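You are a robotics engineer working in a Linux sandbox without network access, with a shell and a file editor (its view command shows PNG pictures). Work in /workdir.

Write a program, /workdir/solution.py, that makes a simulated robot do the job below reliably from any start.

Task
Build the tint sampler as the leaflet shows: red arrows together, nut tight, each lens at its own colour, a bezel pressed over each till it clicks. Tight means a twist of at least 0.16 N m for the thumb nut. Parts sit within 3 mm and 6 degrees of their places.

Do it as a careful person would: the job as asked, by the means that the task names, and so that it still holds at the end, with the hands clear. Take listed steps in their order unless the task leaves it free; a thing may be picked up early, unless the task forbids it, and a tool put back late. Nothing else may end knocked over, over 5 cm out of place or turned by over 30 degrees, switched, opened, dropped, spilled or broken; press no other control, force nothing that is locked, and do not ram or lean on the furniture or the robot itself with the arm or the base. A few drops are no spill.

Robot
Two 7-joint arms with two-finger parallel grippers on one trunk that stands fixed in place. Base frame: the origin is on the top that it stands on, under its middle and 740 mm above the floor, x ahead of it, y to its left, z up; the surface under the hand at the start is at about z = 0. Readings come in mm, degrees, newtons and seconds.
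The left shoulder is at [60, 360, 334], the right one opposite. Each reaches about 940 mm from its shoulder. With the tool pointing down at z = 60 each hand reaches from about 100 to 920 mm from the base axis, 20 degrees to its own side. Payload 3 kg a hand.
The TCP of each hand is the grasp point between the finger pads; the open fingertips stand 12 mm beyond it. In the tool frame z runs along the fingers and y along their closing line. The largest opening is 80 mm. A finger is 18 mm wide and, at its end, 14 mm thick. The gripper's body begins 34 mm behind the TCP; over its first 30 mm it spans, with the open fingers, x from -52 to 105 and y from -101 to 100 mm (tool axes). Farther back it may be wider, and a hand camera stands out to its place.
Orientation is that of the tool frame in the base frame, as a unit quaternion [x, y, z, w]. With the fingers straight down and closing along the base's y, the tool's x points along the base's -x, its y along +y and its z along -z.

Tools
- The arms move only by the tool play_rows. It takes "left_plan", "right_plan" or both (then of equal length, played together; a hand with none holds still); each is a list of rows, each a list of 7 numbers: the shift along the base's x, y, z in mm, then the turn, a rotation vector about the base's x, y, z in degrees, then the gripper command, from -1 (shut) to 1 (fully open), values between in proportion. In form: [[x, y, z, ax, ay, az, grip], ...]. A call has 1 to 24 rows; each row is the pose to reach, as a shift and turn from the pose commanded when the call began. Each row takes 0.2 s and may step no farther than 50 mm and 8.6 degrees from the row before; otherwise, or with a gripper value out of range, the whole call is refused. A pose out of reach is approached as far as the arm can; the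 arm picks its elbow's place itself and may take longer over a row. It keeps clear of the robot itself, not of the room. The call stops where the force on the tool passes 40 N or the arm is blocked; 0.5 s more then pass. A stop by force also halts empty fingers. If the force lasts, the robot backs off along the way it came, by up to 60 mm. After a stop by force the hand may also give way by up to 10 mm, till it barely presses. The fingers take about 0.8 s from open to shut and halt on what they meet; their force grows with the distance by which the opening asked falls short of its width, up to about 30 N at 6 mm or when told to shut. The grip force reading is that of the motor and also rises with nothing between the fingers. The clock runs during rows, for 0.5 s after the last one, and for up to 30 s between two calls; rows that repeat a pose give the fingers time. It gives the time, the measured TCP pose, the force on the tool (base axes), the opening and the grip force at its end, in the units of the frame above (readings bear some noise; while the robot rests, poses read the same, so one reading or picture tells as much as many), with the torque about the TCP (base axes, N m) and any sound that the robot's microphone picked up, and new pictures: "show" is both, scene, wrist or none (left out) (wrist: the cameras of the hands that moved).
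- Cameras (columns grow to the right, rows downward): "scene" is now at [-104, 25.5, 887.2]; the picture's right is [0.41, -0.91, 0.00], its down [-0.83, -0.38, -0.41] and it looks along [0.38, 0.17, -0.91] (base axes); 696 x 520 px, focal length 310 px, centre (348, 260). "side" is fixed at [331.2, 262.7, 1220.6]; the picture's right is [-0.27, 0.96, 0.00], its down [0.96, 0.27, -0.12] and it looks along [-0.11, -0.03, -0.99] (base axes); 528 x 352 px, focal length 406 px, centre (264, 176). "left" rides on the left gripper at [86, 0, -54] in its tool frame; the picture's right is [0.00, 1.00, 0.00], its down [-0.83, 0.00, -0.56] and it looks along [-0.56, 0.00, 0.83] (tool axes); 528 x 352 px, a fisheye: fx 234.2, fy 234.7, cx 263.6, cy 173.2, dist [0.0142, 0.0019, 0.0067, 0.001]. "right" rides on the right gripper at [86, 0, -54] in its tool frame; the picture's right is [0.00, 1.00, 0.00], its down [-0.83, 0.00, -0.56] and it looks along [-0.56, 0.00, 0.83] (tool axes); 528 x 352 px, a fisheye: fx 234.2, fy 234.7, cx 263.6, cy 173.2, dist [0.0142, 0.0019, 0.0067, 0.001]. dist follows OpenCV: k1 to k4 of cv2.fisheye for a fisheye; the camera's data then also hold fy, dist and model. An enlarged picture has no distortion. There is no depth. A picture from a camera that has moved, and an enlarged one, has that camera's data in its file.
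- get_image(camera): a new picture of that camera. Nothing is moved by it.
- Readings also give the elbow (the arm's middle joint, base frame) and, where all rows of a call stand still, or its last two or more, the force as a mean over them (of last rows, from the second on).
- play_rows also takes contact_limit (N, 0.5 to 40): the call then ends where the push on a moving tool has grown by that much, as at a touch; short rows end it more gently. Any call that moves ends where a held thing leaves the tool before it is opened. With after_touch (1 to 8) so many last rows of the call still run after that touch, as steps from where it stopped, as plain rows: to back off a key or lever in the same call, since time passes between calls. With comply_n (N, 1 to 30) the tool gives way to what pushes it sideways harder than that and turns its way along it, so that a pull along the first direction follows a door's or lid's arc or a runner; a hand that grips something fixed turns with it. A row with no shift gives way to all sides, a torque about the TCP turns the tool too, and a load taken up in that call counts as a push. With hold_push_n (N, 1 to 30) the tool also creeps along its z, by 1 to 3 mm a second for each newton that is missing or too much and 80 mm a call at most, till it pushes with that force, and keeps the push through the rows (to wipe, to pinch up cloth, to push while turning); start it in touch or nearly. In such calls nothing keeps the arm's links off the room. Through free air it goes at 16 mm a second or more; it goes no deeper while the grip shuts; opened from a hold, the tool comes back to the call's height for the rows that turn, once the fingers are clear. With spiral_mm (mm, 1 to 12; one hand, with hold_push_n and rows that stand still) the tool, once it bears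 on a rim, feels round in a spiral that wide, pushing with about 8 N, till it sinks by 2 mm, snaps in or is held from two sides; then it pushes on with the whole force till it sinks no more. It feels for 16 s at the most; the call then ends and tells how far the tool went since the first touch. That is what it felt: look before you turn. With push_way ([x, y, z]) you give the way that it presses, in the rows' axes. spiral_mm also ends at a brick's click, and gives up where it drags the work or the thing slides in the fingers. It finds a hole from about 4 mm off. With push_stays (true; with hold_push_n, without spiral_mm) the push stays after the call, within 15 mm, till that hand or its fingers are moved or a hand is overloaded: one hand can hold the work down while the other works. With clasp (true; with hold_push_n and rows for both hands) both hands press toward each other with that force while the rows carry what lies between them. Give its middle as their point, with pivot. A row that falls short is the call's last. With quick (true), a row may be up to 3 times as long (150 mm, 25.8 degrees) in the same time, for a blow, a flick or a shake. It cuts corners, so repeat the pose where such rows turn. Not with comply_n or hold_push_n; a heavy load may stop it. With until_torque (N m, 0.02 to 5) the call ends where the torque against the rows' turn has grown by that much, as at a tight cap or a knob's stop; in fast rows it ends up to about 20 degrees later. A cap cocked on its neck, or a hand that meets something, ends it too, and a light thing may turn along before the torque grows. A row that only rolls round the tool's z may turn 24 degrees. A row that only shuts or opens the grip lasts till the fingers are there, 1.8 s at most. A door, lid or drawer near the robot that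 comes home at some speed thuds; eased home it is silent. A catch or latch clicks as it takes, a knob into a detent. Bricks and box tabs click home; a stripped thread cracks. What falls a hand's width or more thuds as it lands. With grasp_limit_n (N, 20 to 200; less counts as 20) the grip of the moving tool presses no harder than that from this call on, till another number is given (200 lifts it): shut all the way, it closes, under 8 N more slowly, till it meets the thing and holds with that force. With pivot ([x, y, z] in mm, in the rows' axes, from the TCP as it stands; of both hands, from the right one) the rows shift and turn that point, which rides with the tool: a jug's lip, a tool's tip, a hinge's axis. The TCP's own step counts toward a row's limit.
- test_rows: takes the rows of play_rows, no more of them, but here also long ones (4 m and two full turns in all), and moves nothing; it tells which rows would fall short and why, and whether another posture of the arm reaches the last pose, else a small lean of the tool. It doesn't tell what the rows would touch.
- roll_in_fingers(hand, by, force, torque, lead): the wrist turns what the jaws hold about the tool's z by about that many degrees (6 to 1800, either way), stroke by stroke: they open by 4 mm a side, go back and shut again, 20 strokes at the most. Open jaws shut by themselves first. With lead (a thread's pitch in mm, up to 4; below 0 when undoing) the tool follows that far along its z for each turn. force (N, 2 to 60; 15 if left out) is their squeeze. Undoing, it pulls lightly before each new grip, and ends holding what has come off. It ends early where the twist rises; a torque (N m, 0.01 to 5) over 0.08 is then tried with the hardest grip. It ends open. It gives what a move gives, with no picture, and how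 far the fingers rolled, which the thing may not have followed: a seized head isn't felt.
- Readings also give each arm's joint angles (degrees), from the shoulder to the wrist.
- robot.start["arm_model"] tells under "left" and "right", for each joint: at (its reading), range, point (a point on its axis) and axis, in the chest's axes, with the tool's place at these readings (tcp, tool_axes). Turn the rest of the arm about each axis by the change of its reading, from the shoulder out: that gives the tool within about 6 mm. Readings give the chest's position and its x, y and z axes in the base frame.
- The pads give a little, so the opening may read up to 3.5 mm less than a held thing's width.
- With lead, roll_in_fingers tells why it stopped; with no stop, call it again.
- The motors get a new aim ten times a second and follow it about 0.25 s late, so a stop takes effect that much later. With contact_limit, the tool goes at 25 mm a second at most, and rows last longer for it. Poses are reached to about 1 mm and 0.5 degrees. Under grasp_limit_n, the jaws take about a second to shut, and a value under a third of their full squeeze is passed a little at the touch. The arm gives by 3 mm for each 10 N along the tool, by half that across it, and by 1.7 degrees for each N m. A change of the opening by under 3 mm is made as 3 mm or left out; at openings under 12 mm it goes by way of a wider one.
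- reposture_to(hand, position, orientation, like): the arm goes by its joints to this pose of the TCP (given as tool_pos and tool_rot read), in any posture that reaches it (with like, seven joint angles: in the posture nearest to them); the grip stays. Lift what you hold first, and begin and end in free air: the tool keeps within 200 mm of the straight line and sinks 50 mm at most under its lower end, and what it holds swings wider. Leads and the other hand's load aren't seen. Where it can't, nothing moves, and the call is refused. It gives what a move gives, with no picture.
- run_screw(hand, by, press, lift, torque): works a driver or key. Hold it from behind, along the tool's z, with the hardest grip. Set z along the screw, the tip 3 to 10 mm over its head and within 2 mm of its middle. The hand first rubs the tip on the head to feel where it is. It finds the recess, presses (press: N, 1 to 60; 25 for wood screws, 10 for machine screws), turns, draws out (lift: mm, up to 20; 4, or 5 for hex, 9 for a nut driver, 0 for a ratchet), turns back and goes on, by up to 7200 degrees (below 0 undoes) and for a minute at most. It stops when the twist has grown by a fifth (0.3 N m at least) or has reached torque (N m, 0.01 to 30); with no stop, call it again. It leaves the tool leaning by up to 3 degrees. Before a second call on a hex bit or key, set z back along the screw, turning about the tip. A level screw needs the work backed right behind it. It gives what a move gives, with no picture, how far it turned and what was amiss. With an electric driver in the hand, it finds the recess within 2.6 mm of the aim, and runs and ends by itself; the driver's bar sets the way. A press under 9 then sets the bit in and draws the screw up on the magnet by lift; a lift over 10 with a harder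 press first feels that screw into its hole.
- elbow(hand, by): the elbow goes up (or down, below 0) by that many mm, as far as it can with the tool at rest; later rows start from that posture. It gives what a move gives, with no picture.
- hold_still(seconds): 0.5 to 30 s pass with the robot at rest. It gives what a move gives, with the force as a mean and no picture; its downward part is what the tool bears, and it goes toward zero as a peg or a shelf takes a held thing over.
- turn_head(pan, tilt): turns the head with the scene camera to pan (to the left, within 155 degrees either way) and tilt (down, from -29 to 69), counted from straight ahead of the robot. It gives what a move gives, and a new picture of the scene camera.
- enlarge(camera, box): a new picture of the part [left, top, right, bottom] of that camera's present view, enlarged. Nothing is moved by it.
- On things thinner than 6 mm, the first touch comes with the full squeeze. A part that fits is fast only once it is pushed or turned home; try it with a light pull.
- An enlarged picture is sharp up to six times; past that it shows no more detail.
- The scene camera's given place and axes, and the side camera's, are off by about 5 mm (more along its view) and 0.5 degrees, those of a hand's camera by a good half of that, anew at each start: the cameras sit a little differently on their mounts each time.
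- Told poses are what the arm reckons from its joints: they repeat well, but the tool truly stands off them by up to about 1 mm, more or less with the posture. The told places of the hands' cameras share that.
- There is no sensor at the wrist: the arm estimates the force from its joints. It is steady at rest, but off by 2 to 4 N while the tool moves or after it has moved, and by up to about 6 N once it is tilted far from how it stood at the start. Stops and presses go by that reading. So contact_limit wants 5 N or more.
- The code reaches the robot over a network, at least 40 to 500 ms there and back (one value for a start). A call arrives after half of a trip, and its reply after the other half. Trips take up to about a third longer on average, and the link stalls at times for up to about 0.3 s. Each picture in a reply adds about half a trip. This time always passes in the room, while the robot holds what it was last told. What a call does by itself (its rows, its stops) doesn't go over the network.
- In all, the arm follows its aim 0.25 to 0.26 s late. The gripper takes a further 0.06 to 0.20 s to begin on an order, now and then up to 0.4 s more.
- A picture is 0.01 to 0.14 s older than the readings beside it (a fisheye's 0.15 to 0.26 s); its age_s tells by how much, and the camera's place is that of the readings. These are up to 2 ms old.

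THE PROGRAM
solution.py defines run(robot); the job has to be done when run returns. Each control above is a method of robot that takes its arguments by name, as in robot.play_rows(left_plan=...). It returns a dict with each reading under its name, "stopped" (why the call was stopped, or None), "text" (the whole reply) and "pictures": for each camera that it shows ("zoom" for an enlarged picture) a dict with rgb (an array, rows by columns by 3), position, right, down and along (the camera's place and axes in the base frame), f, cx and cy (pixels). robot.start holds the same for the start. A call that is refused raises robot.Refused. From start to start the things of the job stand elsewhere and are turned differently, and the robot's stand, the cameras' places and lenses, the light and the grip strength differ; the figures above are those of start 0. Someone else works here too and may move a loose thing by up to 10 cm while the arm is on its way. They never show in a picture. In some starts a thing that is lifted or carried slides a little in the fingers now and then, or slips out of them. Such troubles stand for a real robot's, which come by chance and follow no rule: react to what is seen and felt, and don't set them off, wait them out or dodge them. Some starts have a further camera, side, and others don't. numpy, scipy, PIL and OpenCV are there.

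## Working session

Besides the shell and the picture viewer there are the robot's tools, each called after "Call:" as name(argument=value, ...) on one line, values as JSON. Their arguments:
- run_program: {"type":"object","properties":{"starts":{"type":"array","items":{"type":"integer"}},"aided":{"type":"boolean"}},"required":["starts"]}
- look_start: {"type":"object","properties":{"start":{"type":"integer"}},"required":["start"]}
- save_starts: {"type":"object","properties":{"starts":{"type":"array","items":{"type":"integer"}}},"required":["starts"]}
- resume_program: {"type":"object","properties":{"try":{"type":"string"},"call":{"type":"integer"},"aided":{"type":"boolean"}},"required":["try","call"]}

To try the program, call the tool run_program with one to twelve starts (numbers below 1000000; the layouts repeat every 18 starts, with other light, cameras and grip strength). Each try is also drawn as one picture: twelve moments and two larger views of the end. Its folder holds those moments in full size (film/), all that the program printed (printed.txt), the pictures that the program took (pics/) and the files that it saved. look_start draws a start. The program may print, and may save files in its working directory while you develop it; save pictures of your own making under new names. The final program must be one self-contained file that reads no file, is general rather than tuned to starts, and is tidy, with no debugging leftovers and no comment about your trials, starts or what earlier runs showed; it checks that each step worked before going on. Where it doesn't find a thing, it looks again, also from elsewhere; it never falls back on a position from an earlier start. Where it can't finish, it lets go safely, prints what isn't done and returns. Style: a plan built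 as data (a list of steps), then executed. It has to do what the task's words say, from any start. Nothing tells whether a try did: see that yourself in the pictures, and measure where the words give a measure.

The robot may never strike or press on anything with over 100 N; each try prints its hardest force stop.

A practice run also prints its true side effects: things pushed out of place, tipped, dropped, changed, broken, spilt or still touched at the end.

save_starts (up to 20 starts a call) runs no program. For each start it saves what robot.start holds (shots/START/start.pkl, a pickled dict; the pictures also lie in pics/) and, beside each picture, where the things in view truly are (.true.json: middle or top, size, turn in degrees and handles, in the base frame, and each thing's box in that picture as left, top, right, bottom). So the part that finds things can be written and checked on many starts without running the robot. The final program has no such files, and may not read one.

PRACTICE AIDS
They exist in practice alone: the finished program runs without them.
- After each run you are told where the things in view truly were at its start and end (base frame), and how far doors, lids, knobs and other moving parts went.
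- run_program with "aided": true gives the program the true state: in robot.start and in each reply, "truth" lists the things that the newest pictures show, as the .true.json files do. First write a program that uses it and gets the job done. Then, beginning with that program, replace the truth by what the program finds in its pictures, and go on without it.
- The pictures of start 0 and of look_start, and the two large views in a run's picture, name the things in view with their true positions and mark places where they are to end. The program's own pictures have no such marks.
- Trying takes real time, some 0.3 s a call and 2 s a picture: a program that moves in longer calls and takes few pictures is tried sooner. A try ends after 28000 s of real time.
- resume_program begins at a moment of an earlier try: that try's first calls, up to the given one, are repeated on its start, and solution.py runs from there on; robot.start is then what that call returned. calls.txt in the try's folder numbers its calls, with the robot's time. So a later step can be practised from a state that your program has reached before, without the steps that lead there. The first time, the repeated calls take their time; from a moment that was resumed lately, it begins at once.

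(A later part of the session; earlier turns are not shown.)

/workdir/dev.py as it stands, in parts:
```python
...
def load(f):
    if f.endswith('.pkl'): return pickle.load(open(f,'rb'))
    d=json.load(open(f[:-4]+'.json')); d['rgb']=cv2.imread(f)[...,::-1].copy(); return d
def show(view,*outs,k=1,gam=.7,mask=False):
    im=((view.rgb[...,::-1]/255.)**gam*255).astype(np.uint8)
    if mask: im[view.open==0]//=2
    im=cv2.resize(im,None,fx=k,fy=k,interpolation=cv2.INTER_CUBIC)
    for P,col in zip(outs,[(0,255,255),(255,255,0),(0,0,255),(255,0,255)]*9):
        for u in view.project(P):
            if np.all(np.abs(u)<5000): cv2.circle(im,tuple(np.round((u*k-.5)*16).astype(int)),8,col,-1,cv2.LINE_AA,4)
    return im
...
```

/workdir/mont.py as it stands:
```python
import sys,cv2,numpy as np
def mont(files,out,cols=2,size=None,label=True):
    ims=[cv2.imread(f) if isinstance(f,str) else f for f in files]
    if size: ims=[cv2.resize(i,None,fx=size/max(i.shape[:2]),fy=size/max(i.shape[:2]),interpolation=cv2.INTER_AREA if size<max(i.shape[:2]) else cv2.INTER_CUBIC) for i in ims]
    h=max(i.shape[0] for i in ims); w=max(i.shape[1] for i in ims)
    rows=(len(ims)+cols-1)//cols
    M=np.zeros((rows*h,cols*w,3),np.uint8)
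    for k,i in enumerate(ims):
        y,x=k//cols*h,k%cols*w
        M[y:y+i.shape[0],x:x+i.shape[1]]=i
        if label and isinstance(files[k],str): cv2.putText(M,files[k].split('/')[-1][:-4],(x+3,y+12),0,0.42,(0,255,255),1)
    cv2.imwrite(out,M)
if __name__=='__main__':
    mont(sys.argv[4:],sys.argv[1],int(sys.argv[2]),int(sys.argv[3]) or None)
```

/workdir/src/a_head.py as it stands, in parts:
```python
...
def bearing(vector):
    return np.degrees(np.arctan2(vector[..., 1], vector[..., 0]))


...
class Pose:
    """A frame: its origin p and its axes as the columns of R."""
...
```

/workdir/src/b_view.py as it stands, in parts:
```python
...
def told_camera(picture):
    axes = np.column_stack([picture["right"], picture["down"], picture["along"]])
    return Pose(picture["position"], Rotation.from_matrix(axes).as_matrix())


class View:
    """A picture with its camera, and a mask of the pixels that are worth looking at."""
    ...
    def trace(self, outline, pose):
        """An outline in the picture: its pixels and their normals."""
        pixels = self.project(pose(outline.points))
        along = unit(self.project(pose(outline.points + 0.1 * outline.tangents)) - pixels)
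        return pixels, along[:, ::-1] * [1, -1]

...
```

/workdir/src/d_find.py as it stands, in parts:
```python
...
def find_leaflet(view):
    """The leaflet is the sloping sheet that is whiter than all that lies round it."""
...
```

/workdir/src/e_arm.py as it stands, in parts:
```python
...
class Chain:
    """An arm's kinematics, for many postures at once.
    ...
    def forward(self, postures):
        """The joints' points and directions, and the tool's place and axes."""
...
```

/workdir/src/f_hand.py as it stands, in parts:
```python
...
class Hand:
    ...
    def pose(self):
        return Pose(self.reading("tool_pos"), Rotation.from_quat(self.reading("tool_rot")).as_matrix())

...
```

```bash
cd /workdir; ls -ld --time-style=full-iso runs/036*/film.png runs/036*/printed.txt| cut -c30-; cat > tr.sh <<'EOF'
#!/bin/bash
# tr.sh run from to [exclude]
awk -v a=$2 -v b=$3 '$1+0>=a && $1+0<=b' runs/$1*/trace.txt | grep -v "${4:-look v}" | sed 's/ yaw -\?0.0 tilt 0.0//; s/np.float64(\([0-9.]\{3\}\)[0-9]*)/\1/; s/; the commanded.*//; s/  */ /g; s/\(\[[0-9.]*, [0-9.]*, [0-9.]*\),[0-9., ]*\]/\1..]/' | cut -c1-${W:-170}
EOF
chmod +x tr.sh; ./tr.sh 036_start64 88 295 "screw 5\|look v"
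```

```text
971 1970-01-01 00:00:00.000000000 +0000 runs/036_start54/film.png
384 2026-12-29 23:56:55.501549500 +0000 runs/036_start54/printed.txt
541 1970-01-01 00:00:00.000000000 +0000 runs/036_start60/film.png
967 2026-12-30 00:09:42.753516722 +0000 runs/036_start60/printed.txt
243 1970-01-01 00:00:00.000000000 +0000 runs/036_start62/film.png
369 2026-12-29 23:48:05.526636094 +0000 runs/036_start62/printed.txt
508 1970-01-01 00:00:00.000000000 +0000 runs/036_start63/film.png
103 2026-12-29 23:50:25.849566146 +0000 runs/036_start63/printed.txt
747 1970-01-01 00:00:00.000000000 +0000 runs/036_start64/film.png
398 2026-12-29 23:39:23.293594451 +0000 runs/036_start64/printed.txt
780 1970-01-01 00:00:00.000000000 +0000 runs/036_start71/film.png
202 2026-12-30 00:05:19.706987132 +0000 runs/036_start71/printed.txt
 89.1 SETBACK reposture_to was refused: it found no way there; nothing moved call 55
 91.3 SETBACK reposture_to was refused: it found no way there; nothing moved call 56
 94.3 travel left merit 17.4 [339. 281. 90.] yaw 315 [ 62. 21. -57. 148. -138. -26. 104.]
 95.2 hold [-0.76 -0.03 16.41] tilt 0.6 sup 0.70 w 28.5
 95.2 wheel [339.5 280.23 22.97] yaw 178.8 tilt 0.0 sup 0.74
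 101.7 rock (6, -1.5) -1.99 xy [ 0.49 -0.52] F [-1.1 1.9 -1.9] w 28.5
 101.7 FIT nut [-132.34 -195.65 -56.09] tilt 0.0
 105.1 screw 300.0 z 68.8 Tz 0.05 F [ 2.1 1.3 -0.7] [ 31. 19. -18. 143. -165. -21. -166.]
 122.8 travel right merit 23.5 [339. 280. 90.] yaw 240 [ 64. 44. 3. 91. -3. 46. -172.]
 124.0 sight nut [338.77 278.06 52.16] yaw -0.0 tilt 0.8 was [339.5 280.23 55.47] [0.79, 0.75, 0.73..] v007_nut
 132.9 screw 255.0 z 67.8 Tz -0.14 F [3. 0.2 0.4] [ 99. 56. -41. 88. 42. 52. 59.]
 142.4 travel right merit 23.5 [339. 281. 90.] yaw 240 [ 64. 44. 3. 90. -3. 46. -172.]
 143.4 sight nut [338.95 277.06 51.74] was [338.77 278.06 52.16] [0.8, 0.78, 0.73..] v008_nut
 151.5 screw 255.0 z 67.2 Tz -0.01 F [4. 0.9 0.5] [ 99. 56. -42. 89. 44. 53. 58.]
 161.0 travel right merit 23.5 [339. 281. 90.] yaw 240 [ 64. 44. 3. 90. -3. 46. -172.]
 162.0 sight nut [338.75 275.55 51.04] was [338.95 277.06 51.74] [0.8, 0.76, 0.68..] v009_nut
 170.5 screw 255.0 z 66.1 Tz 0.0 F [3.9 1. 1.1] [100. 56. -41. 89. 44. 52. 58.]
 179.6 travel right merit 23.5 [339. 280. 90.] yaw 240 [ 64. 44. 3. 91. -3. 46. -172.]
 180.6 sight nut [338.08 273.76 49.27] yaw 60.1 tilt 0.9 was [338.75 275.55 51.04] [0.79, 0.81, 0.65..] v010_nut
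 189.4 screw 255.0 z 64.9 Tz -0.01 F [3.4 1.7 0.1] [ 99. 56. -41. 89. 43. 52. 59.]
 199.0 travel right merit 23.5 [339. 280. 89.] yaw 240 [ 64. 44. 4. 90. -4. 46. -172.]
 200.0 sight nut [337.62 273.29 48.69] was [338.08 273.76 49.27] [0.78, 0.75, 0.66..] v011_nut
 200.0 SETBACK the nut has come off the stud call 108
 205.8 travel right merit 34.6 [338. 273. 90.] yaw 210 [ 67. 42. -1. 93. 1. 45. -144.]
 205.8 sight nut [337.36 274.25 49.29] was [337.62 273.29 48.69] [0.85, 0.84, 0.79..] v012_nut
 205.8 SETBACK the nut lies at its seat call 111
 211.3 travel right merit 24.0 [338. 274. 90.] yaw 240 [ 64. 43. 3. 92. -3. 45. -172.]
 211.3 sight nut [337.9 273.62 49.26] was [337.36 274.25 49.29] [0.81, 0.81, 0.75..] v013_nut
 221.4 screw 255.0 z 64.2 Tz 0.05 F [2.7 1.3 0.3] [ 99. 56. -41. 89. 44. 52. 58.]
 231.0 travel right merit 24.0 [337. 275. 90.] yaw 240 [ 65. 43. 2. 92. -2. 45. -173.]
 232.0 sight nut [337.38 273.15 47.91] was [337.9 273.62 49.26] [0.83, 0.79, 0.79..] v014_nut
 232.0 SETBACK the nut has come off the stud call 123
 237.6 travel right merit 40.3 [338. 273. 90.] yaw 195 [ 67. 42. -1. 93. 1. 45. -129.]
 237.6 sight nut [336.94 274.01 47.88] was [337.38 273.15 47.91] [0.84, 0.81, 0.84..] v015_nut
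 237.6 SETBACK the nut lies at its seat call 126
 243.4 travel right merit 26.1 [337. 274. 90.] yaw 255 [ 63. 43. 4. 93. -4. 45. -186.]
 243.4 sight nut [337.91 272.97 47.65] was [336.94 274.01 47.88] [0.86, 0.81, 0.83..] v016_nut
 243.4 SETBACK the nut has come off the stud call 129
 249.2 travel right merit 44.8 [338. 273. 90.] yaw 210 [ 68. 42. -2. 93. 1. 45. -144.]
 249.2 sight nut [337.05 273.58 47.97] was [337.91 272.97 47.65] [0.84, 0.83, 0.81..] v017_nut
 256.0 ! call 135 play_rows stopped in row 1 (right hand): the force on the tool changed by as much as was asked
 256.0 SETBACK the right hand stopped: stopped in row 1 (right hand): the force on the tool changed by as much as was asked
 263.1 travel right merit 46.6 [336. 274. 90.] yaw 180 [ 67. 42. -1. 93. 1. 45. -114.]
 264.1 sight nut [335.87 273. 48.15] was [337.05 273.58 47.97] [0.85, 0.81, 0.82..] v018_nut
 270.8 ! call 145 play_rows stopped in row 1 (right hand): the force on the tool changed by as much as was asked
 270.8 SETBACK the right hand stopped: stopped in row 1 (right hand): the force on the tool changed by as much as was asked
 279.2 travel right merit 48.6 [336. 273. 90.] yaw 45 [ 23. 62. 57. 89. -57. 62. 50.]
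 280.2 sight nut [338.3 273.08 48.04] was [335.87 273. 48.15] [0.82, 0.76, 0.79..] v019_nut
 286.6 ! call 154 play_rows stopped in row 1 (right hand): the force on the tool changed by as much as was asked
 286.6 SETBACK the right hand stopped: stopped in row 1 (right hand): the force on the tool changed by as much as was asked
 286.6 == STEP take the hands clear call 154
```

```bash
cd /workdir; ./tr.sh 036_start62 60 800 "screw \|look v\|wheel \[\|sight nut\|hold \[\|pocket\|FIT" | awk '!/travel.*\[24[6-9]\. 25[5-9]\. 90/' | head -70
```

```text
 64.7 travel left merit 27.0 [178. 683. 90.] yaw 165 [-50. 0. -20. 166. 0. 14. 95.]
 77.1 SETBACK reposture_to was refused: it found no way there; nothing moved call 38
 80.9 SETBACK reposture_to was refused: it found no way there; nothing moved call 39
 98.4 ! call 46 play_rows stopped in row 21 (left hand): the force on the tool changed by as much as was asked
 98.4 rock (27, -0.5) 0.98 xy [-0.4 -0.2] F [-2. 1.8 -0.7] w 33.5
 107.4 travel left merit 22.7 [272. 474. 90.] yaw 120 [-82. 14. 65. 157. 142. -21. -42.]
 134.0 ! call 63 play_rows stopped in row 20 (left hand): the force on the tool changed by as much as was asked
 134.0 rock (6, -1.5) 0.89 xy [-0.38 0.25] F [-0.9 0.9 2.1] w 28.9
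 157.2 ! call 71 reposture_to stopped (right hand): the force on the tool passed its limit at 50 N (the readings are from after the stop)
 157.2 SETBACK the right arm did not reach its posture: stopped (right hand): the force on the tool passed its limit at 50 N (the readings are from after the stop)
 157.2 LEG right [-22.0, 3.0, 14.0, 117.0, -0.0, 60.0, -136.0] [73.0, 3.0, -0.0, 117.0, 0.0, 60.0, -182.0] None
 158.9 ! call 72 reposture_to stopped (right hand): the force on the tool passed its limit at 50 N (the readings are from after the stop)
 158.9 SETBACK the right arm did not reach its posture: stopped (right hand): the force on the tool passed its limit at 50 N (the readings are from after the stop)
 158.9 LEG right [-22.0, 3.0, 14.0, 117.0, 1.0, 60.0, -136.0] [53.0, 3.0, -0.0, 117.0, 0.0, 60.0, -170.0] None
 262.6 travel right merit 26.1 [248. 256. 89.] yaw 255 [ 70. 36. 3. 106. -3. 39. -180.]
 325.8 ! call 137 play_rows stopped in row 3 (right hand): the torque grew by the amount asked
 405.1 ! call 182 play_rows stopped in row 9 (right hand): the torque grew by the amount asked
 449.2 == STEP seat the yellow lens call 211
 456.5 travel right merit 25.1 [124. 79. 90.] yaw 240 [ 20. 23. 55. 145. -43. 28. -128.]
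 457.9 sight yellow lens [123.59 76.43 21.65] was [124.39 79.57 20. ] [0.97, 0.97, 0.97] v019_lens
 469.9 travel right merit 31.4 [320. 220. 90.] yaw 135 [ 64. 34. 2. 108. -2. 38. -68.]
 479.7 rock (7, 1.6) 2.85 xy [-0.32 0.22] F [-1.3 -0.6 3. ] w 38.2
 483.9 == STEP seat the orange lens call 229
 490.8 travel right merit 17.1 [ 201. -126. 90.] yaw 225 [ 105. 18. -56. 151. -142. -24. -30.]
 492.4 sight orange lens [ 199.32 -124.81 21.44] was [ 200.59 -125.57 20. ] [0.98, 0.98, 0.98] v022_lens
 501.0 SETBACK reposture_to was refused: it found no way there; nothing moved call 236
 501.0 SETBACK reposture_to was refused: it found no way there; nothing moved call 236
 503.8 SETBACK reposture_to was refused: it found no way there; nothing moved call 237
 510.6 travel right merit 28.2 [273. 181. 90.] yaw 75 [ 68. 27. 0. 120. -0. 32. -6.]
 520.5 rock (7, 1.6) 2.59 xy [0.09 1.02] F [-1.7 0.3 3.5] w 38.2
 524.7 == STEP seat the brown lens call 248
 534.7 travel right merit 12.6 [137. -60. 90.] yaw 135 [ 106. 19. -38. 142. -152. -26. 89.]
 536.4 sight brown lens [138.25 -60.46 21.36] yaw -30.0 tilt 39.3 was [137.32 -59.81 20. ] [0.34, 0.37, 0.31..] v025_lens
 546.2 SETBACK reposture_to was refused: it found no way there; nothing moved call 256
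 546.2 SETBACK reposture_to was refused: it found no way there; nothing moved call 256
 561.2 travel right merit 25.5 [ 80. 160. 90.] yaw 75 [ 36. 31. 48. 131. -42. 35. 42.]
 569.4 travel right merit 26.2 [ 80. 162. 90.] yaw 75 [ 36. 32. 48. 130. -42. 35. 42.]
 571.1 sight brown lens [ 80.78 166.11 1.78] was [ 80.25 161.52 0. ] [0.96, 0.94, 0.95] v026_lens
 583.7 travel right merit 29.0 [213. 185. 90.] yaw 30 [ 75. 25. -0. 124. 0. 31. 44.]
 593.5 rock (7, 1.2) 2.24 xy [-0.72 -0.04] F [-2.5 0.1 3.5] w 38.2
 597.8 == STEP seat the grey lens call 282
 604.0 travel right merit 27.2 [203. 9. 90.] yaw 135 [ 68. 6. 1. 157. -0. 17. -66.]
 605.8 sight grey lens [204.03 8.97 21.6 ] was [203.25 8.54 20. ] [0.98, 0.98, 0.98] v029_lens
 619.8 travel right merit 29.1 [172. 231. 90.] yaw 165 [ 80. 30. -1. 116. 1. 34. -86.]
 629.4 rock (7, 0.8) 2.01 xy [ 0.11 -0.27] F [-2.7 1.6 2.7] w 38.2
 633.6 == STEP seat the pink lens call 300
 642.4 ! call 302 reposture_to stopped (right hand): the force on the tool passed its limit at 143 N (the readings are from after the stop)
 642.4 SETBACK the right arm did not reach its posture: stopped (right hand): the force on the tool passed its limit at 143 N (the readings are from after the stop)
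 642.4 LEG right [39.0, 3.0, -2.0, 117.0, 0.0, 60.0, -87.0] [-5.0, 3.0, -0.0, 117.0, 0.0, 60.0, -88.0] None
 643.9 ! call 303 reposture_to stopped (right hand): the force on the tool passed its limit at 40 N (the readings are from after the stop)
 643.9 SETBACK the right arm did not reach its posture: stopped (right hand): the force on the tool passed its limit at 40 N (the readings are from after the stop)
 643.9 LEG right [8.0, 3.0, -5.0, 117.0, 0.0, 60.0, -88.0] [73.0, 13.0, -0.0, 145.0, 0.0, 22.0, -152.0] None
 645.4 ! call 304 reposture_to stopped (right hand): the force on the tool passed its limit at 40 N (the readings are from after the stop)
 645.4 SETBACK the right arm did not reach its posture: stopped (right hand): the force on the tool passed its limit at 40 N (the readings are from after the stop)
 645.4 LEG right [9.0, 3.0, -4.0, 118.0, 1.0, 59.0, -90.0] [14.0, 24.0, 53.0, 142.0, -42.0, 29.0, -32.0] None
 649.1 ! call 306 reposture_to stopped (right hand): the force on the tool passed its limit at 40 N (the readings are from after the stop)
 649.1 SETBACK the right arm did not reach its posture: stopped (right hand): the force on the tool passed its limit at 40 N (the readings are from after the stop)
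 649.1 LEG right [9.0, 3.0, -3.0, 117.0, 0.0, 60.0, -87.0] [-5.0, 46.0, 71.0, 139.0, -68.0, 47.0, -17.0] None
 650.8 ! call 307 reposture_to stopped (right hand): the force on the tool passed its limit at 40 N (the readings are from after the stop)
 650.8 SETBACK the right arm did not reach its posture: stopped (right hand): the force on the tool passed its limit at 40 N (the readings are from after the stop)
 650.8 LEG right [10.0, 3.0, -3.0, 117.0, -0.0, 60.0, -86.0] [132.0, 24.0, -53.0, 142.0, 42.0, 29.0, -107.0] None
 652.5 ! call 308 reposture_to stopped (right hand): the force on the tool passed its limit at 48 N (the readings are from after the stop)
 652.5 SETBACK the right arm did not reach its posture: stopped (right hand): the force on the tool passed its limit at 48 N (the readings are from after the stop)
 652.5 LEG right [11.0, 2.0, -2.0, 120.0, 0.0, 56.0, -86.0] [10.0, 26.0, 54.0, 143.0, -3.0, 26.0, -100.0] None
 654.0 ! call 309 reposture_to stopped (right hand): the force on the tool passed its limit at 53 N (the readings are from after the stop)
 654.0 SETBACK the right arm did not reach its posture: stopped (right hand): the force on the tool passed its limit at 53 N (the readings are from after the stop)
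 654.0 LEG right [12.0, 1.0, -1.0, 122.0, 1.0, 52.0, -86.0] [21.0, 24.0, 45.0, 137.0, -2.0, 39.0, -127.0] None
 656.7 travel right merit 45.1 [196. 78. 90.] yaw 105 [ 26. 19. 42. 154. -2. -4. -39.]
 658.5 sight pink lens [195.89 79.46 21.66] was [196.03 78.97 20. ] [0.96, 0.96, 0.34] v032_lens
 669.8 travel right merit 36.4 [ 80. 160. 90.] yaw 90 [ 77. 21. 3. 142. -38. -4. 29.]
```

View /workdir/runs/036_start62/film.png

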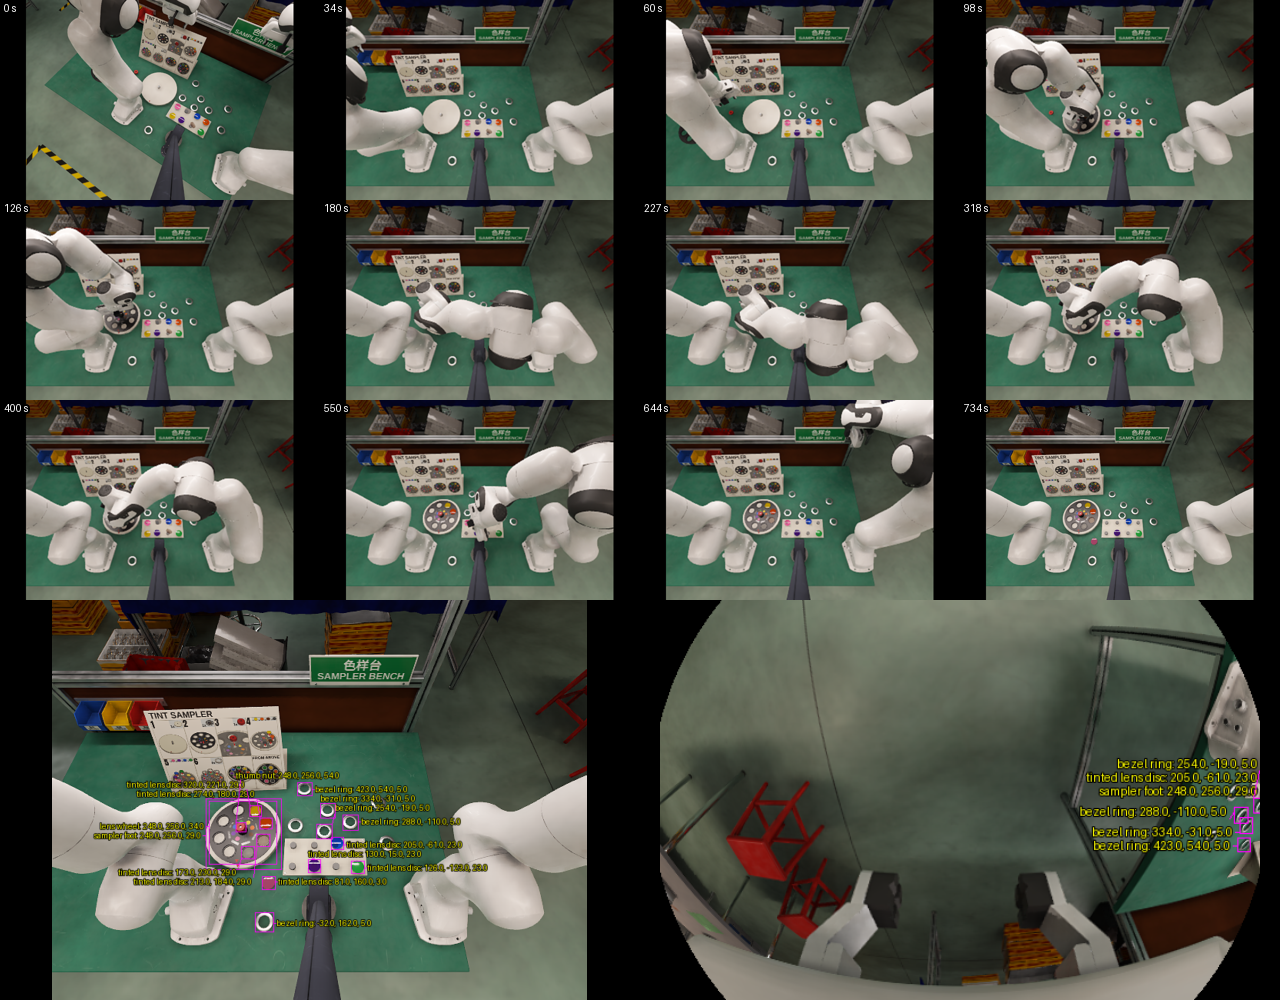

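```bash
cd /workdir; ls runs/036_start62/film/ runs/036_start62/pics | head -30; cat lay.py | head -40; cat dev.py | head -60
```

```text
runs/036_start62/film/:
00_0s.png
01_34s.png
02_60s.png
03_98s.png
04_126s.png
05_180s.png
06_227s.png
07_318s.png
08_400s.png
09_550s.png
10_644s.png
11_734s.png

runs/036_start62/pics:
000_left.json
000_left.png
000_right.json
000_right.png
000_scene.json
000_scene.png
000_side.json
000_side.png
008_zoom.json
008_zoom.png
009_zoom.json
009_zoom.png
010_scene.json
010_scene.png
011_zoom.json
import json,glob,numpy as np
def layout(i):
    T={}
    for f in glob.glob(f'/workdir/shots/{i%18}/pics/*.true.json'):
        for t in json.load(open(f))['things']:
            T[(t['name'],tuple(t['centre']))]=t
    out={}
    for (n,c),t in T.items(): out.setdefault(n.split()[-2] if 'disc' in n else ('bezel' if 'bezel' in n else n.split()[-1]),[]).append((*c,t['yaw']))
    return {k:np.array(v) for k,v in out.items()}
if __name__=='__main__':
  for i in range(18):
    L=layout(i); f=lambda a:'(%d,%d)'%tuple(a[:2])
    l=L['lens']
    print(i,'foot',f(L['foot'][0]),int(L['foot'][0][3]),'wheel',f(L['wheel'][0]) if 'wheel' in L else None,int(L['wheel'][0][3]) if 'wheel' in L else '','nut',f(L['nut'][0]) if 'nut' in L else None,'lens x%d..%d y%d..%d'%(l[:,0].min(),l[:,0].max(),l[:,1].min(),l[:,1].max()),'bez',' '.join(f(b) for b in L['bezel']))
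import pickle, json, glob, os
from mont import mont
for _f in sorted(glob.glob('/workdir/src/[a-y]_*.py')): exec(compile(open(_f).read(),_f,'exec'))
def load(f):
    if f.endswith('.pkl'): return pickle.load(open(f,'rb'))
    d=json.load(open(f[:-4]+'.json')); d['rgb']=cv2.imread(f)[...,::-1].copy(); return d
def show(view,*outs,k=1,gam=.7,mask=False):
    im=((view.rgb[...,::-1]/255.)**gam*255).astype(np.uint8)
    if mask: im[view.open==0]//=2
    im=cv2.resize(im,None,fx=k,fy=k,interpolation=cv2.INTER_CUBIC)
    for P,col in zip(outs,[(0,255,255),(255,255,0),(0,0,255),(255,0,255)]*9):
        for u in view.project(P):
            if np.all(np.abs(u)<5000): cv2.circle(im,tuple(np.round((u*k-.5)*16).astype(int)),8,col,-1,cv2.LINE_AA,4)
    return im
np.set_printoptions(precision=2,suppress=True,linewidth=160)
```

```bash
cd /workdir; cat > t18.py <<'EOF'
exec(open('xcommon.py').read())
s=load('shots/8/start.pkl')
ch=Chain(s['arm_model']['right'], Pose(s["chest position"], np.transpose(s["chest axes"])))
Q=np.array([[-22,3,14,117,0,60,-136],[8,3,-5,117,0,60,-88],[39,3,-2,117,0,60,-87.]])
pts,_,P,R=ch.forward(Q); print(P, bearing(R[:,:,0])+180); print(pts[:,4])
pic=load('runs/036_start62/pics/010_scene.png'); v=View(pic,told_camera(pic)); L=find_leaflet(v); print(L.pose.p,L.pose.yaw)
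for i in range(18):
    s=load(f'shots/{i}/start.pkl'); p=s['pictures']['scene']; vv=View(p,told_camera(p)); l=find_leaflet(vv); print(i,l.pose.p,l.pose.yaw,'%.2f'%l.support, s['left_tool_pos'],s['right_tool_pos'],'side' in s['pictures'])
im=cv2.imread('runs/036_start62/film/10_644s.png'); print(im.shape)
a=show(v,P[:2],np.array([[x,y,0] for x in range(0,800,100) for y in range(-1000,1000,20)]),k=2,gam=.8)
cv2.imwrite('v/a.png',a)
EOF
python t18.py
```

```text
[[ 615.27 -438.36  318.64]
 [ 619.95 -330.97  317.87]
 [ 507.87  -22.86  317.78]] [127.97  90.99 123.99]
[[ 527.48 -428.56  525.48]
 [ 532.   -334.59  524.85]
 [ 437.35  -75.47  524.77]]
[415. 330.   0.] 3.0000000000000004
0 [508. 305.   0.] 0.0 0.93 [594.9, 295.6, 302.9] [522.9, -169.4, 350.5] True
1 [550. 185.  -0.] -2.0 0.88 [532.1, 206.9, 349.2] [597.5, -285.5, 313.2] True
2 [555. 170.   0.] 1.0 0.85 [656.4, 204.1, 267.9] [583.1, -217.4, 325.5] True
3 [581. 238.  -0.] -1.0 0.66 [499.8, 295.9, 339.9] [492.9, -210.8, 314.5] True
4 [527. 145.   0.] 2.0 0.94 [623.3, 231.3, 299.9] [563.6, -200.3, 335.7] True
5 [561. 229.   0.] 6.000000000000001 0.99 [647.9, 258.5, 331.4] [640.6, -183.9, 349.6] True
6 [578. 235.   0.] 0.0 0.61 [550.0, 139.9, 300.6] [578.0, -283.1, 289.3] True
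7 [572. 206.   0.] 3.0000000000000004 0.92 [563.4, 249.9, 319.5] [532.5, -181.5, 259.4] True
8 [429. 330.   0.] 2.0 0.89 [618.4, 327.3, 311.4] [528.9, -178.1, 256.2] True
9 [ 533. -210.   -0.] -2.0 0.84 [586.5, -116.8, 253.8] [68.7, -779.9, 328.7] True
10 [527. 277.   0.] 0.0 0.71 [465.8, 271.2, 348.5] [548.6, -140.4, 257.3] True
11 [538. 226.  -0.] -1.0 1.00 [633.3, 242.2, 350.5] [563.3, -405.3, 265.2] True
12 [552. 145.  -0.] -3.0000000000000004 0.91 [614.0, 78.6, 278.8] [511.4, -366.2, 314.8] True
13 [569. 151.  -0.] -6.000000000000001 0.61 [623.7, -12.2, 270.7] [449.3, -370.2, 277.8] True
14 [575. 260.  -0.] -2.0 0.67 [548.8, 89.2, 318.9] [501.1, -289.6, 305.0] True
15 [516. 252.   0.] 0.0 0.85 [486.8, 276.1, 287.4] [474.2, -209.9, 343.7] True
16 [558. 117.   0.] 2.0 0.90 [519.2, 199.2, 340.4] [584.7, -273.2, 255.2] True
17 [539. 157.   0.] 5.0 0.89 [618.0, 82.8, 266.7] [500.7, -292.6, 251.8] True
(400, 640, 3)
```

View /workdir/v/a.png

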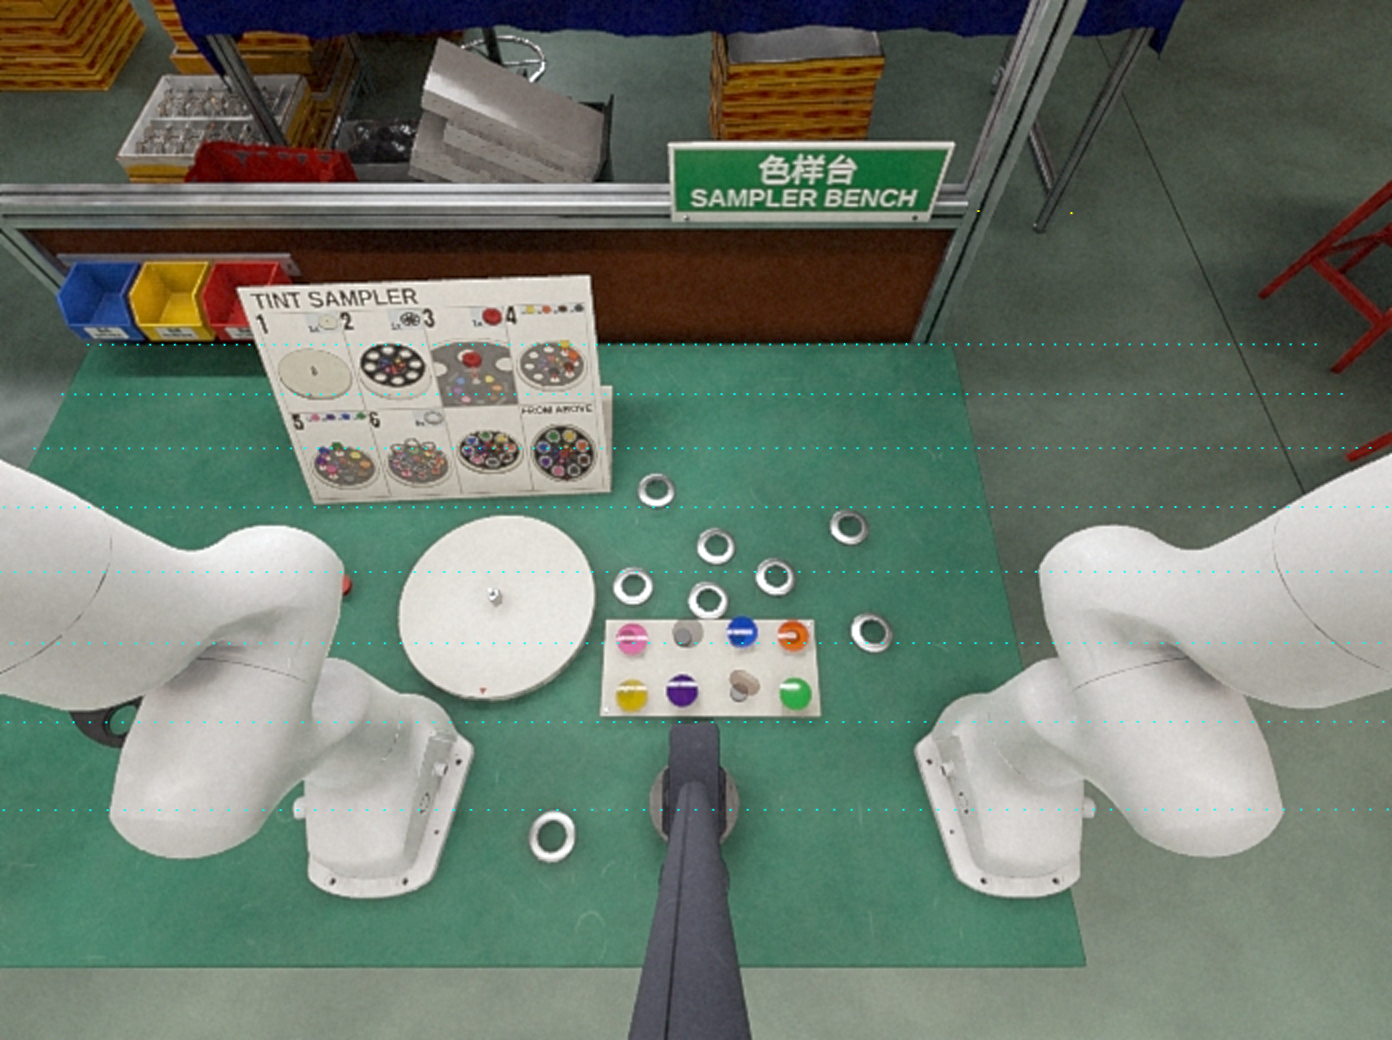

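```bash
cd /workdir; ./tr.sh 036_start62 660 800 "screw \|look v\|wheel \[\|sight nut\|hold \[\|pocket\|FIT" | head -20; echo; ./tr.sh 036_start63 100 240 "screw \|look v\|FIT" | head -40;  echo; awk '/STEP seat the brown/{p=1} p' runs/036_start63/trace.txt | grep travel | cut -c1-110 | head -24
```

```text
 669.8 travel right merit 36.4 [ 80. 160. 90.] yaw 90 [ 77. 21. 3. 142. -38. -4. 29.]
 673.9 ! call 319 play_rows stopped in row 7 (right hand): the force on the tool changed by as much as was asked
 684.5 travel right merit 44.7 [ 79. 160. 90.] yaw 45 [ 16. 56. 71. 127. -71. 56. 87.]
 686.2 sight pink lens [ 79.87 159.99 1.99] was [ 79.14 159.91 0. ] [0.99, 0.99, 0.99] v033_lens
 696.6 travel right merit 45.8 [ 80. 160. 90.] yaw 75 [ 16. 57. 71. 127. -71. 57. 57.]
 700.9 ! call 333 play_rows stopped in row 7 (right hand): the force on the tool changed by as much as was asked
 706.6 travel right merit 45.0 [ 80. 159. 90.] yaw 120 [ 36. 31. 49. 131. -43. 35. -2.]
 708.3 sight pink lens [ 79.35 159.6 1.96] was [ 79.63 159.11 0. ] [0.99, 0.99, 0.99] v034_lens
 719.4 travel right merit 46.6 [ 80. 160. 90.] yaw 75 [ 36. 31. 48. 130. -42. 35. 42.]
 723.5 ! call 345 play_rows stopped in row 7 (right hand): the force on the tool changed by as much as was asked
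 726.5 SETBACK no hand can bring the pink lens to its place call 347
 726.5 == STEP take the hands clear call 347

 102.1 SETBACK reposture_to was refused: it found no way there; nothing moved call 65
 102.1 SETBACK reposture_to was refused: it found no way there; nothing moved call 65
 108.4 travel right merit 32.6 [ 400. -120. 90.] yaw 210 [ 32. 8. 3. 153. -1. 18. -174.]
 118.3 travel right merit 32.2 [ 402. -119. 90.] yaw 240 [ -47. 38. 72. 147. -65. 41. -160.]
 119.2 sight nut [ 399.78 -120.64 -0.59] was [ 402.24 -119.01 0. ] [0.9, 0.88, 0.8..] v007_nut
 130.8 SETBACK reposture_to was refused: it found no way there; nothing moved call 81
 133.3 SETBACK reposture_to was refused: it found no way there; nothing moved call 82
 136.8 travel right merit 19.2 [ 290. -270. 89.] yaw 345 [ 70. 14. -59. 155. -144. -21. -187.]
 139.7 hold [ 3.16 -0. 18.11] tilt 3.2 sup 0.69 w 28.4
 139.7 wheel [ 290.35 -270.45 23.33] yaw 179.4 tilt 0.0 sup 0.77
 145.9 ! call 90 play_rows stopped in row 20 (right hand): the force on the tool changed by as much as was asked
 145.9 rock (6, -1.5) 2.72 xy [ 0.87 -0.31] F [-0.8 -1.1 -0.8] w 28.4
 145.9 SETBACK the nut did not go onto the stud call 90
 146.9 SETBACK reposture_to was refused: it found no way there; nothing moved call 91
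 146.9 SETBACK reposture_to was refused: it found no way there; nothing moved call 91
 156.4 travel right merit 33.0 [ 440. -160. 90.] yaw 45 [ 26. 10. 1. 151. -1. 20. -17.]
 159.5 ! call 97 play_rows stopped in row 6 (right hand): the force on the tool changed by as much as was asked
 163.2 travel right merit 33.5 [ 437. -162. 90.] yaw 15 [ 30. 10. -2. 151. 1. 19. 12.]
 164.2 sight nut [ 439.88 -161.28 -0.51] was [ 437.97 -162.34 0. ] [0.9, 0.88, 0.59..] v009_nut
 171.6 SETBACK reposture_to was refused: it found no way there; nothing moved call 106
 174.6 SETBACK reposture_to was refused: it found no way there; nothing moved call 107
 179.9 travel right merit 20.4 [ 290. -271. 90.] yaw 75 [ -34. 17. 67. 156. 138. -23. -184.]
 180.8 hold [-0.26 -0.01 16.11] tilt 1.1 sup 0.75 w 28.4
 180.8 wheel [ 289.98 -270.04 23.03] yaw 179.5 tilt 0.0 sup 0.75
 187.2 rock (6, -1.5) -0.65 xy [0.49 1.39] F [ 1.2 1. -3.2] w 28.7
 200.9 travel right merit 20.1 [ 290. -270. 90.] yaw 75 [ -33. 16. 67. 156. 138. -23. -182.]
 201.8 sight nut [ 290.04 -268.9 52.88] was [ 289.98 -270.04 55.53] [0.77, 0.81, 0.73..] v011_nut
 221.0 travel right merit 20.1 [ 290. -270. 90.] yaw 75 [ -32. 16. 65. 156. 139. -22. -184.]
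 222.0 sight nut [ 289.95 -269.13 51.99] was [ 290.04 -268.9 52.88] [0.83, 0.81, 0.79..] v012_nut

 550.0   travel right merit 17.4 [ 183. -598.   90.] yaw 135 [ -15.   17.  -58.  152. -140.  -24.  -64.]
 563.7   travel right merit 18.0 [  79. -120.   90.] yaw 135 [ 138.   14.  -64.  156. -143.  -21.   85.]
 570.4   travel right merit 18.8 [  79. -120.   90.] yaw 135 [ 139.   14.  -65.  157. -142.  -21.   84.]
 579.6   travel right merit 18.7 [  79. -120.   90.] yaw 135 [ 138.   14.  -64.  157. -142.  -21.   83.]
 586.6   travel right merit 18.8 [  79. -119.   90.] yaw 135 [ 139.   14.  -65.  157. -141.  -21.   83.]
 595.5   travel right merit 18.8 [  80. -119.   90.] yaw 135 [ 139.   15.  -65.  157. -141.  -22.   82.]
 603.0   travel right merit 20.8 [  79. -120.   90.] yaw 120 [ 138.   14.  -64.  157. -142.  -21.   98.]
 612.4   travel right merit 20.7 [  80. -119.   90.] yaw 120 [ 137.   14.  -62.  156. -144.  -21.  101.]
 619.3   travel right merit 21.7 [  80. -120.   90.] yaw 120 [ 138.   14.  -64.  157. -143.  -21.   99.]
 628.5   travel right merit 21.5 [  80. -120.   90.] yaw 135 [ 139.   14.  -65.  157. -142.  -22.   84.]
 635.8   travel right merit 21.1 [  81. -120.   90.] yaw 120 [ 138.   14.  -64.  157. -142.  -21.   99.]
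 644.9   travel right merit 21.0 [  80. -121.   90.] yaw 135 [ 140.   14.  -66.  157. -141.  -21.   83.]
 652.0   travel right merit 22.3 [  80. -120.   90.] yaw 150 [ 138.   14.  -63.  156. -143.  -21.   70.]
 662.1   travel right merit 23.8 [  80. -121.   90.] yaw 135 [ 138.   14.  -64.  157. -142.  -21.   83.]
 669.2   travel right merit 23.9 [  80. -121.   90.] yaw 150 [ 138.   14.  -64.  157. -142.  -21.   69.]
 679.0   travel right merit 22.2 [  80. -120.   90.] yaw 135 [ 138.   14.  -64.  157. -143.  -21.   84.]
 686.0   travel right merit 23.7 [  80. -121.   90.] yaw 135 [ 139.   14.  -64.  157. -142.  -21.   84.]
 695.4   travel right merit 22.8 [  80. -120.   90.] yaw 150 [ 136.   13.  -61.  156. -145.  -20.   73.]
 702.6   travel right merit 25.5 [  82. -120.   90.] yaw 135 [ 137.   14.  -64.  157. -142.  -21.   83.]
 712.5   travel right merit 25.6 [  82. -120.   90.] yaw 120 [ 138.   14.  -64.  156. -143.  -21.  100.]
 719.4   travel right merit 27.5 [  82. -120.   90.] yaw 120 [ 138.   14.  -64.  157. -143.  -21.   99.]
 728.8   travel right merit 25.9 [  82. -120.   90.] yaw 150 [ 136.   14.  -62.  156. -144.  -21.   71.]
 735.8   travel right merit 25.8 [  82. -121.   90.] yaw 135 [ 138.   14.  -64.  157. -143.  -21.   84.]
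 745.8   travel right merit 24.1 [  80. -120.   90.] yaw 150 [ 137.   13.  -62.  156. -144.  -21.   70.]
```

```bash
cd /workdir; awk '/STEP press a bezel over the pink/{p=1} p' runs/036_start54/trace.txt | grep -v SETBACK | sed 's/\.0,/,/g; s/  */ /g' | cut -c1-150 | head -24; echo; awk '/STEP press a bezel over the green/{p=1} p' runs/036_start60/trace.txt | grep -v "SETBACK\|look v" | sed 's/\.0,/,/g; s/  */ /g' | cut -c1-150 | head -40
```

```text
 823.5 == STEP press a bezel over the pink lens call 447
 827.6 travel right merit 31.1 [345. 51. 90.] yaw 135 [ 56. 18. -1. 137. 1. 25. -80.]
 829.0 sight bezel [345.59 51.59 0.73] yaw 0.0 tilt 0.0 was [345.01 51.15 0. ] [0.91, 0.91, 0.46] v056_bezel
 844.9 LEG right [73, 33, 1, 108, -1, 38, -18.0] [76, 35, -0, 106, 0, 39, -14.0] bezel
 844.9 LEG right [72, 31, 1, 111, -1, 38, -22.0] [76, 35, -0, 106, 0, 39, -14.0] bezel
 844.9 LEG right [71, 28, -0, 116, 0, 37, -31.0] [76, 35, -0, 106, 0, 39, -14.0] bezel
 844.9 LEG right [65, 20, 0, 125, 0, 35, -47.0] [76, 35, -0, 106, 0, 39, -14.0] bezel
 849.5 travel right merit 32.0 [346. 52. 90.] yaw 135 [ 2. 29. 50. 134. -42. 33. -50.]
 859.9 travel right merit 33.1 [346. 52. 90.] yaw 135 [ 55. 18. 1. 137. -1. 26. -79.]
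 861.1 sight bezel [345.3 52.32 0.97] yaw -0.0 tilt 0.0 was [345.65 51.86 0. ] [0.89, 0.89, 0.42, 0.89, 0.89, 0.89, 0.43, 0.5, 0.45] v057_bezel
 875.8 LEG right [37, 42, 41, 108, -40, 51, -153.0] [33, 47, 47, 105, -46, 52, -159.0] bezel
 875.8 LEG right [37, 42, 41, 108, -40, 51, -153.0] [30, 52, 52, 103, -52, 53, -164.0] bezel
 875.8 LEG right [45, 32, 29, 113, -27, 49, -142.0] [30, 52, 52, 103, -52, 53, -164.0] bezel
 875.8 LEG right [63, 12, 3, 124, -1, 44, -120.0] [30, 52, 52, 103, -52, 53, -164.0] bezel
 882.3 travel right merit 34.5 [345. 52. 90.] yaw 135 [ 2. 29. 50. 134. -42. 34. -50.]
 886.0 ! call 482 play_rows stopped in row 6 (right hand): the force on the tool changed by as much as was asked; the commanded pose now lies on the r
 890.0 travel right merit 35.4 [344. 52. 89.] yaw 135 [ 2. 29. 49. 134. -42. 33. -50.]
 891.2 sight bezel [345.04 52.71 0.98] yaw 0.0 tilt 0.0 was [344.69 52.59 0. ] [0.91, 0.91, 0.91] v058_bezel
 907.2 LEG right [75, 33, 0, 108, -0, 38, -14.0] [76, 35, -0, 106, 0, 39, -14.0] bezel
 907.2 LEG right [73, 31, 2, 111, -2, 38, -13.0] [76, 35, -0, 106, 0, 39, -14.0] bezel
 907.2 LEG right [73, 27, 2, 116, -2, 37, -13.0] [76, 35, -0, 106, 0, 39, -14.0] bezel
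 907.2 LEG right [74, 20, 2, 125, -2, 35, -13.0] [76, 35, -0, 106, 0, 39, -14.0] bezel
 911.6 travel right merit 35.6 [346. 53. 89.] yaw 150 [ 51. 18. 4. 137. -3. 26. -92.]
 919.6 travel right merit 36.4 [345. 53. 90.] yaw 135 [ 54. 18. 1. 137. -1. 25. -79.]

1172.6 == STEP press a bezel over the green lens call 729
1189.7 LEG left [51, 44, 24, 92, -2, 43, -78.0] [53, 50, 28, 89, -2, 41, -77.0] None
1189.7 LEG left [49, 38, 21, 96, -0, 46, -79.0] [53, 50, 28, 89, -2, 41, -77.0] None
1189.7 LEG left [43, 26, 16, 103, -1, 50, -79.0] [53, 50, 28, 89, -2, 41, -77.0] None
1189.7 LEG left [31, 3, 6, 117, -0, 60, -80.0] [53, 50, 28, 89, -2, 41, -77.0] None
1190.8 LEG left [51, 46, 25, 90, -3, 45, -81.0] [52, 47, 25, 88, -2, 47, -85.0] None
1190.8 LEG left [51, 44, 24, 92, -2, 43, -78.0] [52, 47, 25, 88, -2, 47, -85.0] None
1190.8 LEG left [51, 44, 24, 92, -2, 43, -78.0] [53, 50, 25, 84, -2, 50, -92.0] None
1190.8 LEG left [51, 44, 24, 92, -2, 43, -78.0] [56, 55, 26, 77, -3, 58, -106.0] None
1192.5 LEG left [39, 60, 45, 90, -32, 47, -57.0] [36, 63, 50, 90, -39, 48, -51.0] None
1192.5 LEG left [39, 60, 45, 90, -32, 47, -57.0] [33, 67, 55, 90, -46, 48, -45.0] None
1192.5 LEG left [39, 60, 45, 90, -32, 47, -57.0] [27, 74, 65, 89, -60, 49, -33.0] None
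1192.5 LEG left [51, 46, 25, 90, -3, 45, -81.0] [27, 74, 65, 89, -60, 49, -33.0] None
1212.6 LEG right [70, 18, -66, 162, -140, -20, -62.0] [79, 25, -67, 161, -155, -28, -59.0] None
1212.6 LEG right [62, 12, -66, 163, -125, -13, -66.0] [79, 25, -67, 161, -155, -28, -59.0] None
1212.6 LEG right [42, 1, -63, 163, -98, 2, -68.0] [79, 25, -67, 161, -155, -28, -59.0] None
1212.6 LEG right [18, -22, -71, 164, -43, 30, -75.0] [79, 25, -67, 161, -155, -28, -59.0] None
1230.0 LEG left [73, 36, -8, 97, 34, 47, -89.0] [84, 41, -15, 94, 42, 45, -90.0] None
1230.0 LEG left [73, 36, -8, 97, 34, 47, -89.0] [94, 47, -22, 90, 50, 44, -91.0] None
1230.0 LEG left [57, 25, -2, 104, 23, 52, -90.0] [94, 47, -22, 90, 50, 44, -91.0] None
1230.0 LEG left [24, 3, 13, 117, -1, 60, -90.0] [94, 47, -22, 90, 50, 44, -91.0] None
1247.0 travel right merit 14.5 [ 200. -348. 90.] yaw 150 [-66. 24. 66. 161. 155. -29. 55.]
1248.3 sight bezel [ 198.81 -348.97 0.79] yaw -0.0 tilt 0.0 was [ 200.31 -348.22 0. ] [0.93, 0.93, 0.92] v096_bezel
1269.3 travel right merit 15.8 [ 120. -200. 90.] yaw 300 [ 144. 27. -67. 158. -156. -29. -66.]
1293.6 travel left merit 34.2 [ 119. -200. 89.] yaw 240 [ 84. 25. -0. 124. 1. 30. -37.]
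1294.6 sight bezel [ 119.7 -199.89 1.12] yaw -0.0 tilt 0.0 was [ 119.66 -199.73 0. ] [0.9, 0.91, 0.91] v097_bezel
1306.7 travel left merit 34.9 [413. 207. 90.] yaw 270 [-64. 33. 75. 153. -64. 35. -23.]
1307.7 hold [-0.18 0.02 13.69] tilt 0.2 sup 0.94 w 51.8
1307.7 wheel [339.06 179.31 23.13] yaw 178.2 tilt 0.0 sup 0.83
1314.6 rock (7, -0.5) 1.18 xy [ 0.7 -0.83] F [-0.4 1. 5.9] w 51.8
1316.9 ! call 797 play_rows None snap
1317.6 pressed -0.02 w 51.8
1320.2 sight bezel [414.54 206.58 27.1 ] yaw -0.0 tilt 0.0 was [413.9 207.58 27.13] [0.86, 0.86, 0.86, 0.86, 0.86, 0.86, 0.48, 0.42, 0.43] v099_bezel
1320.2 FIT bezel [-0.68 0.98 -0.04] tilt 0.0
1320.2 == STEP take the hands clear call 801
```

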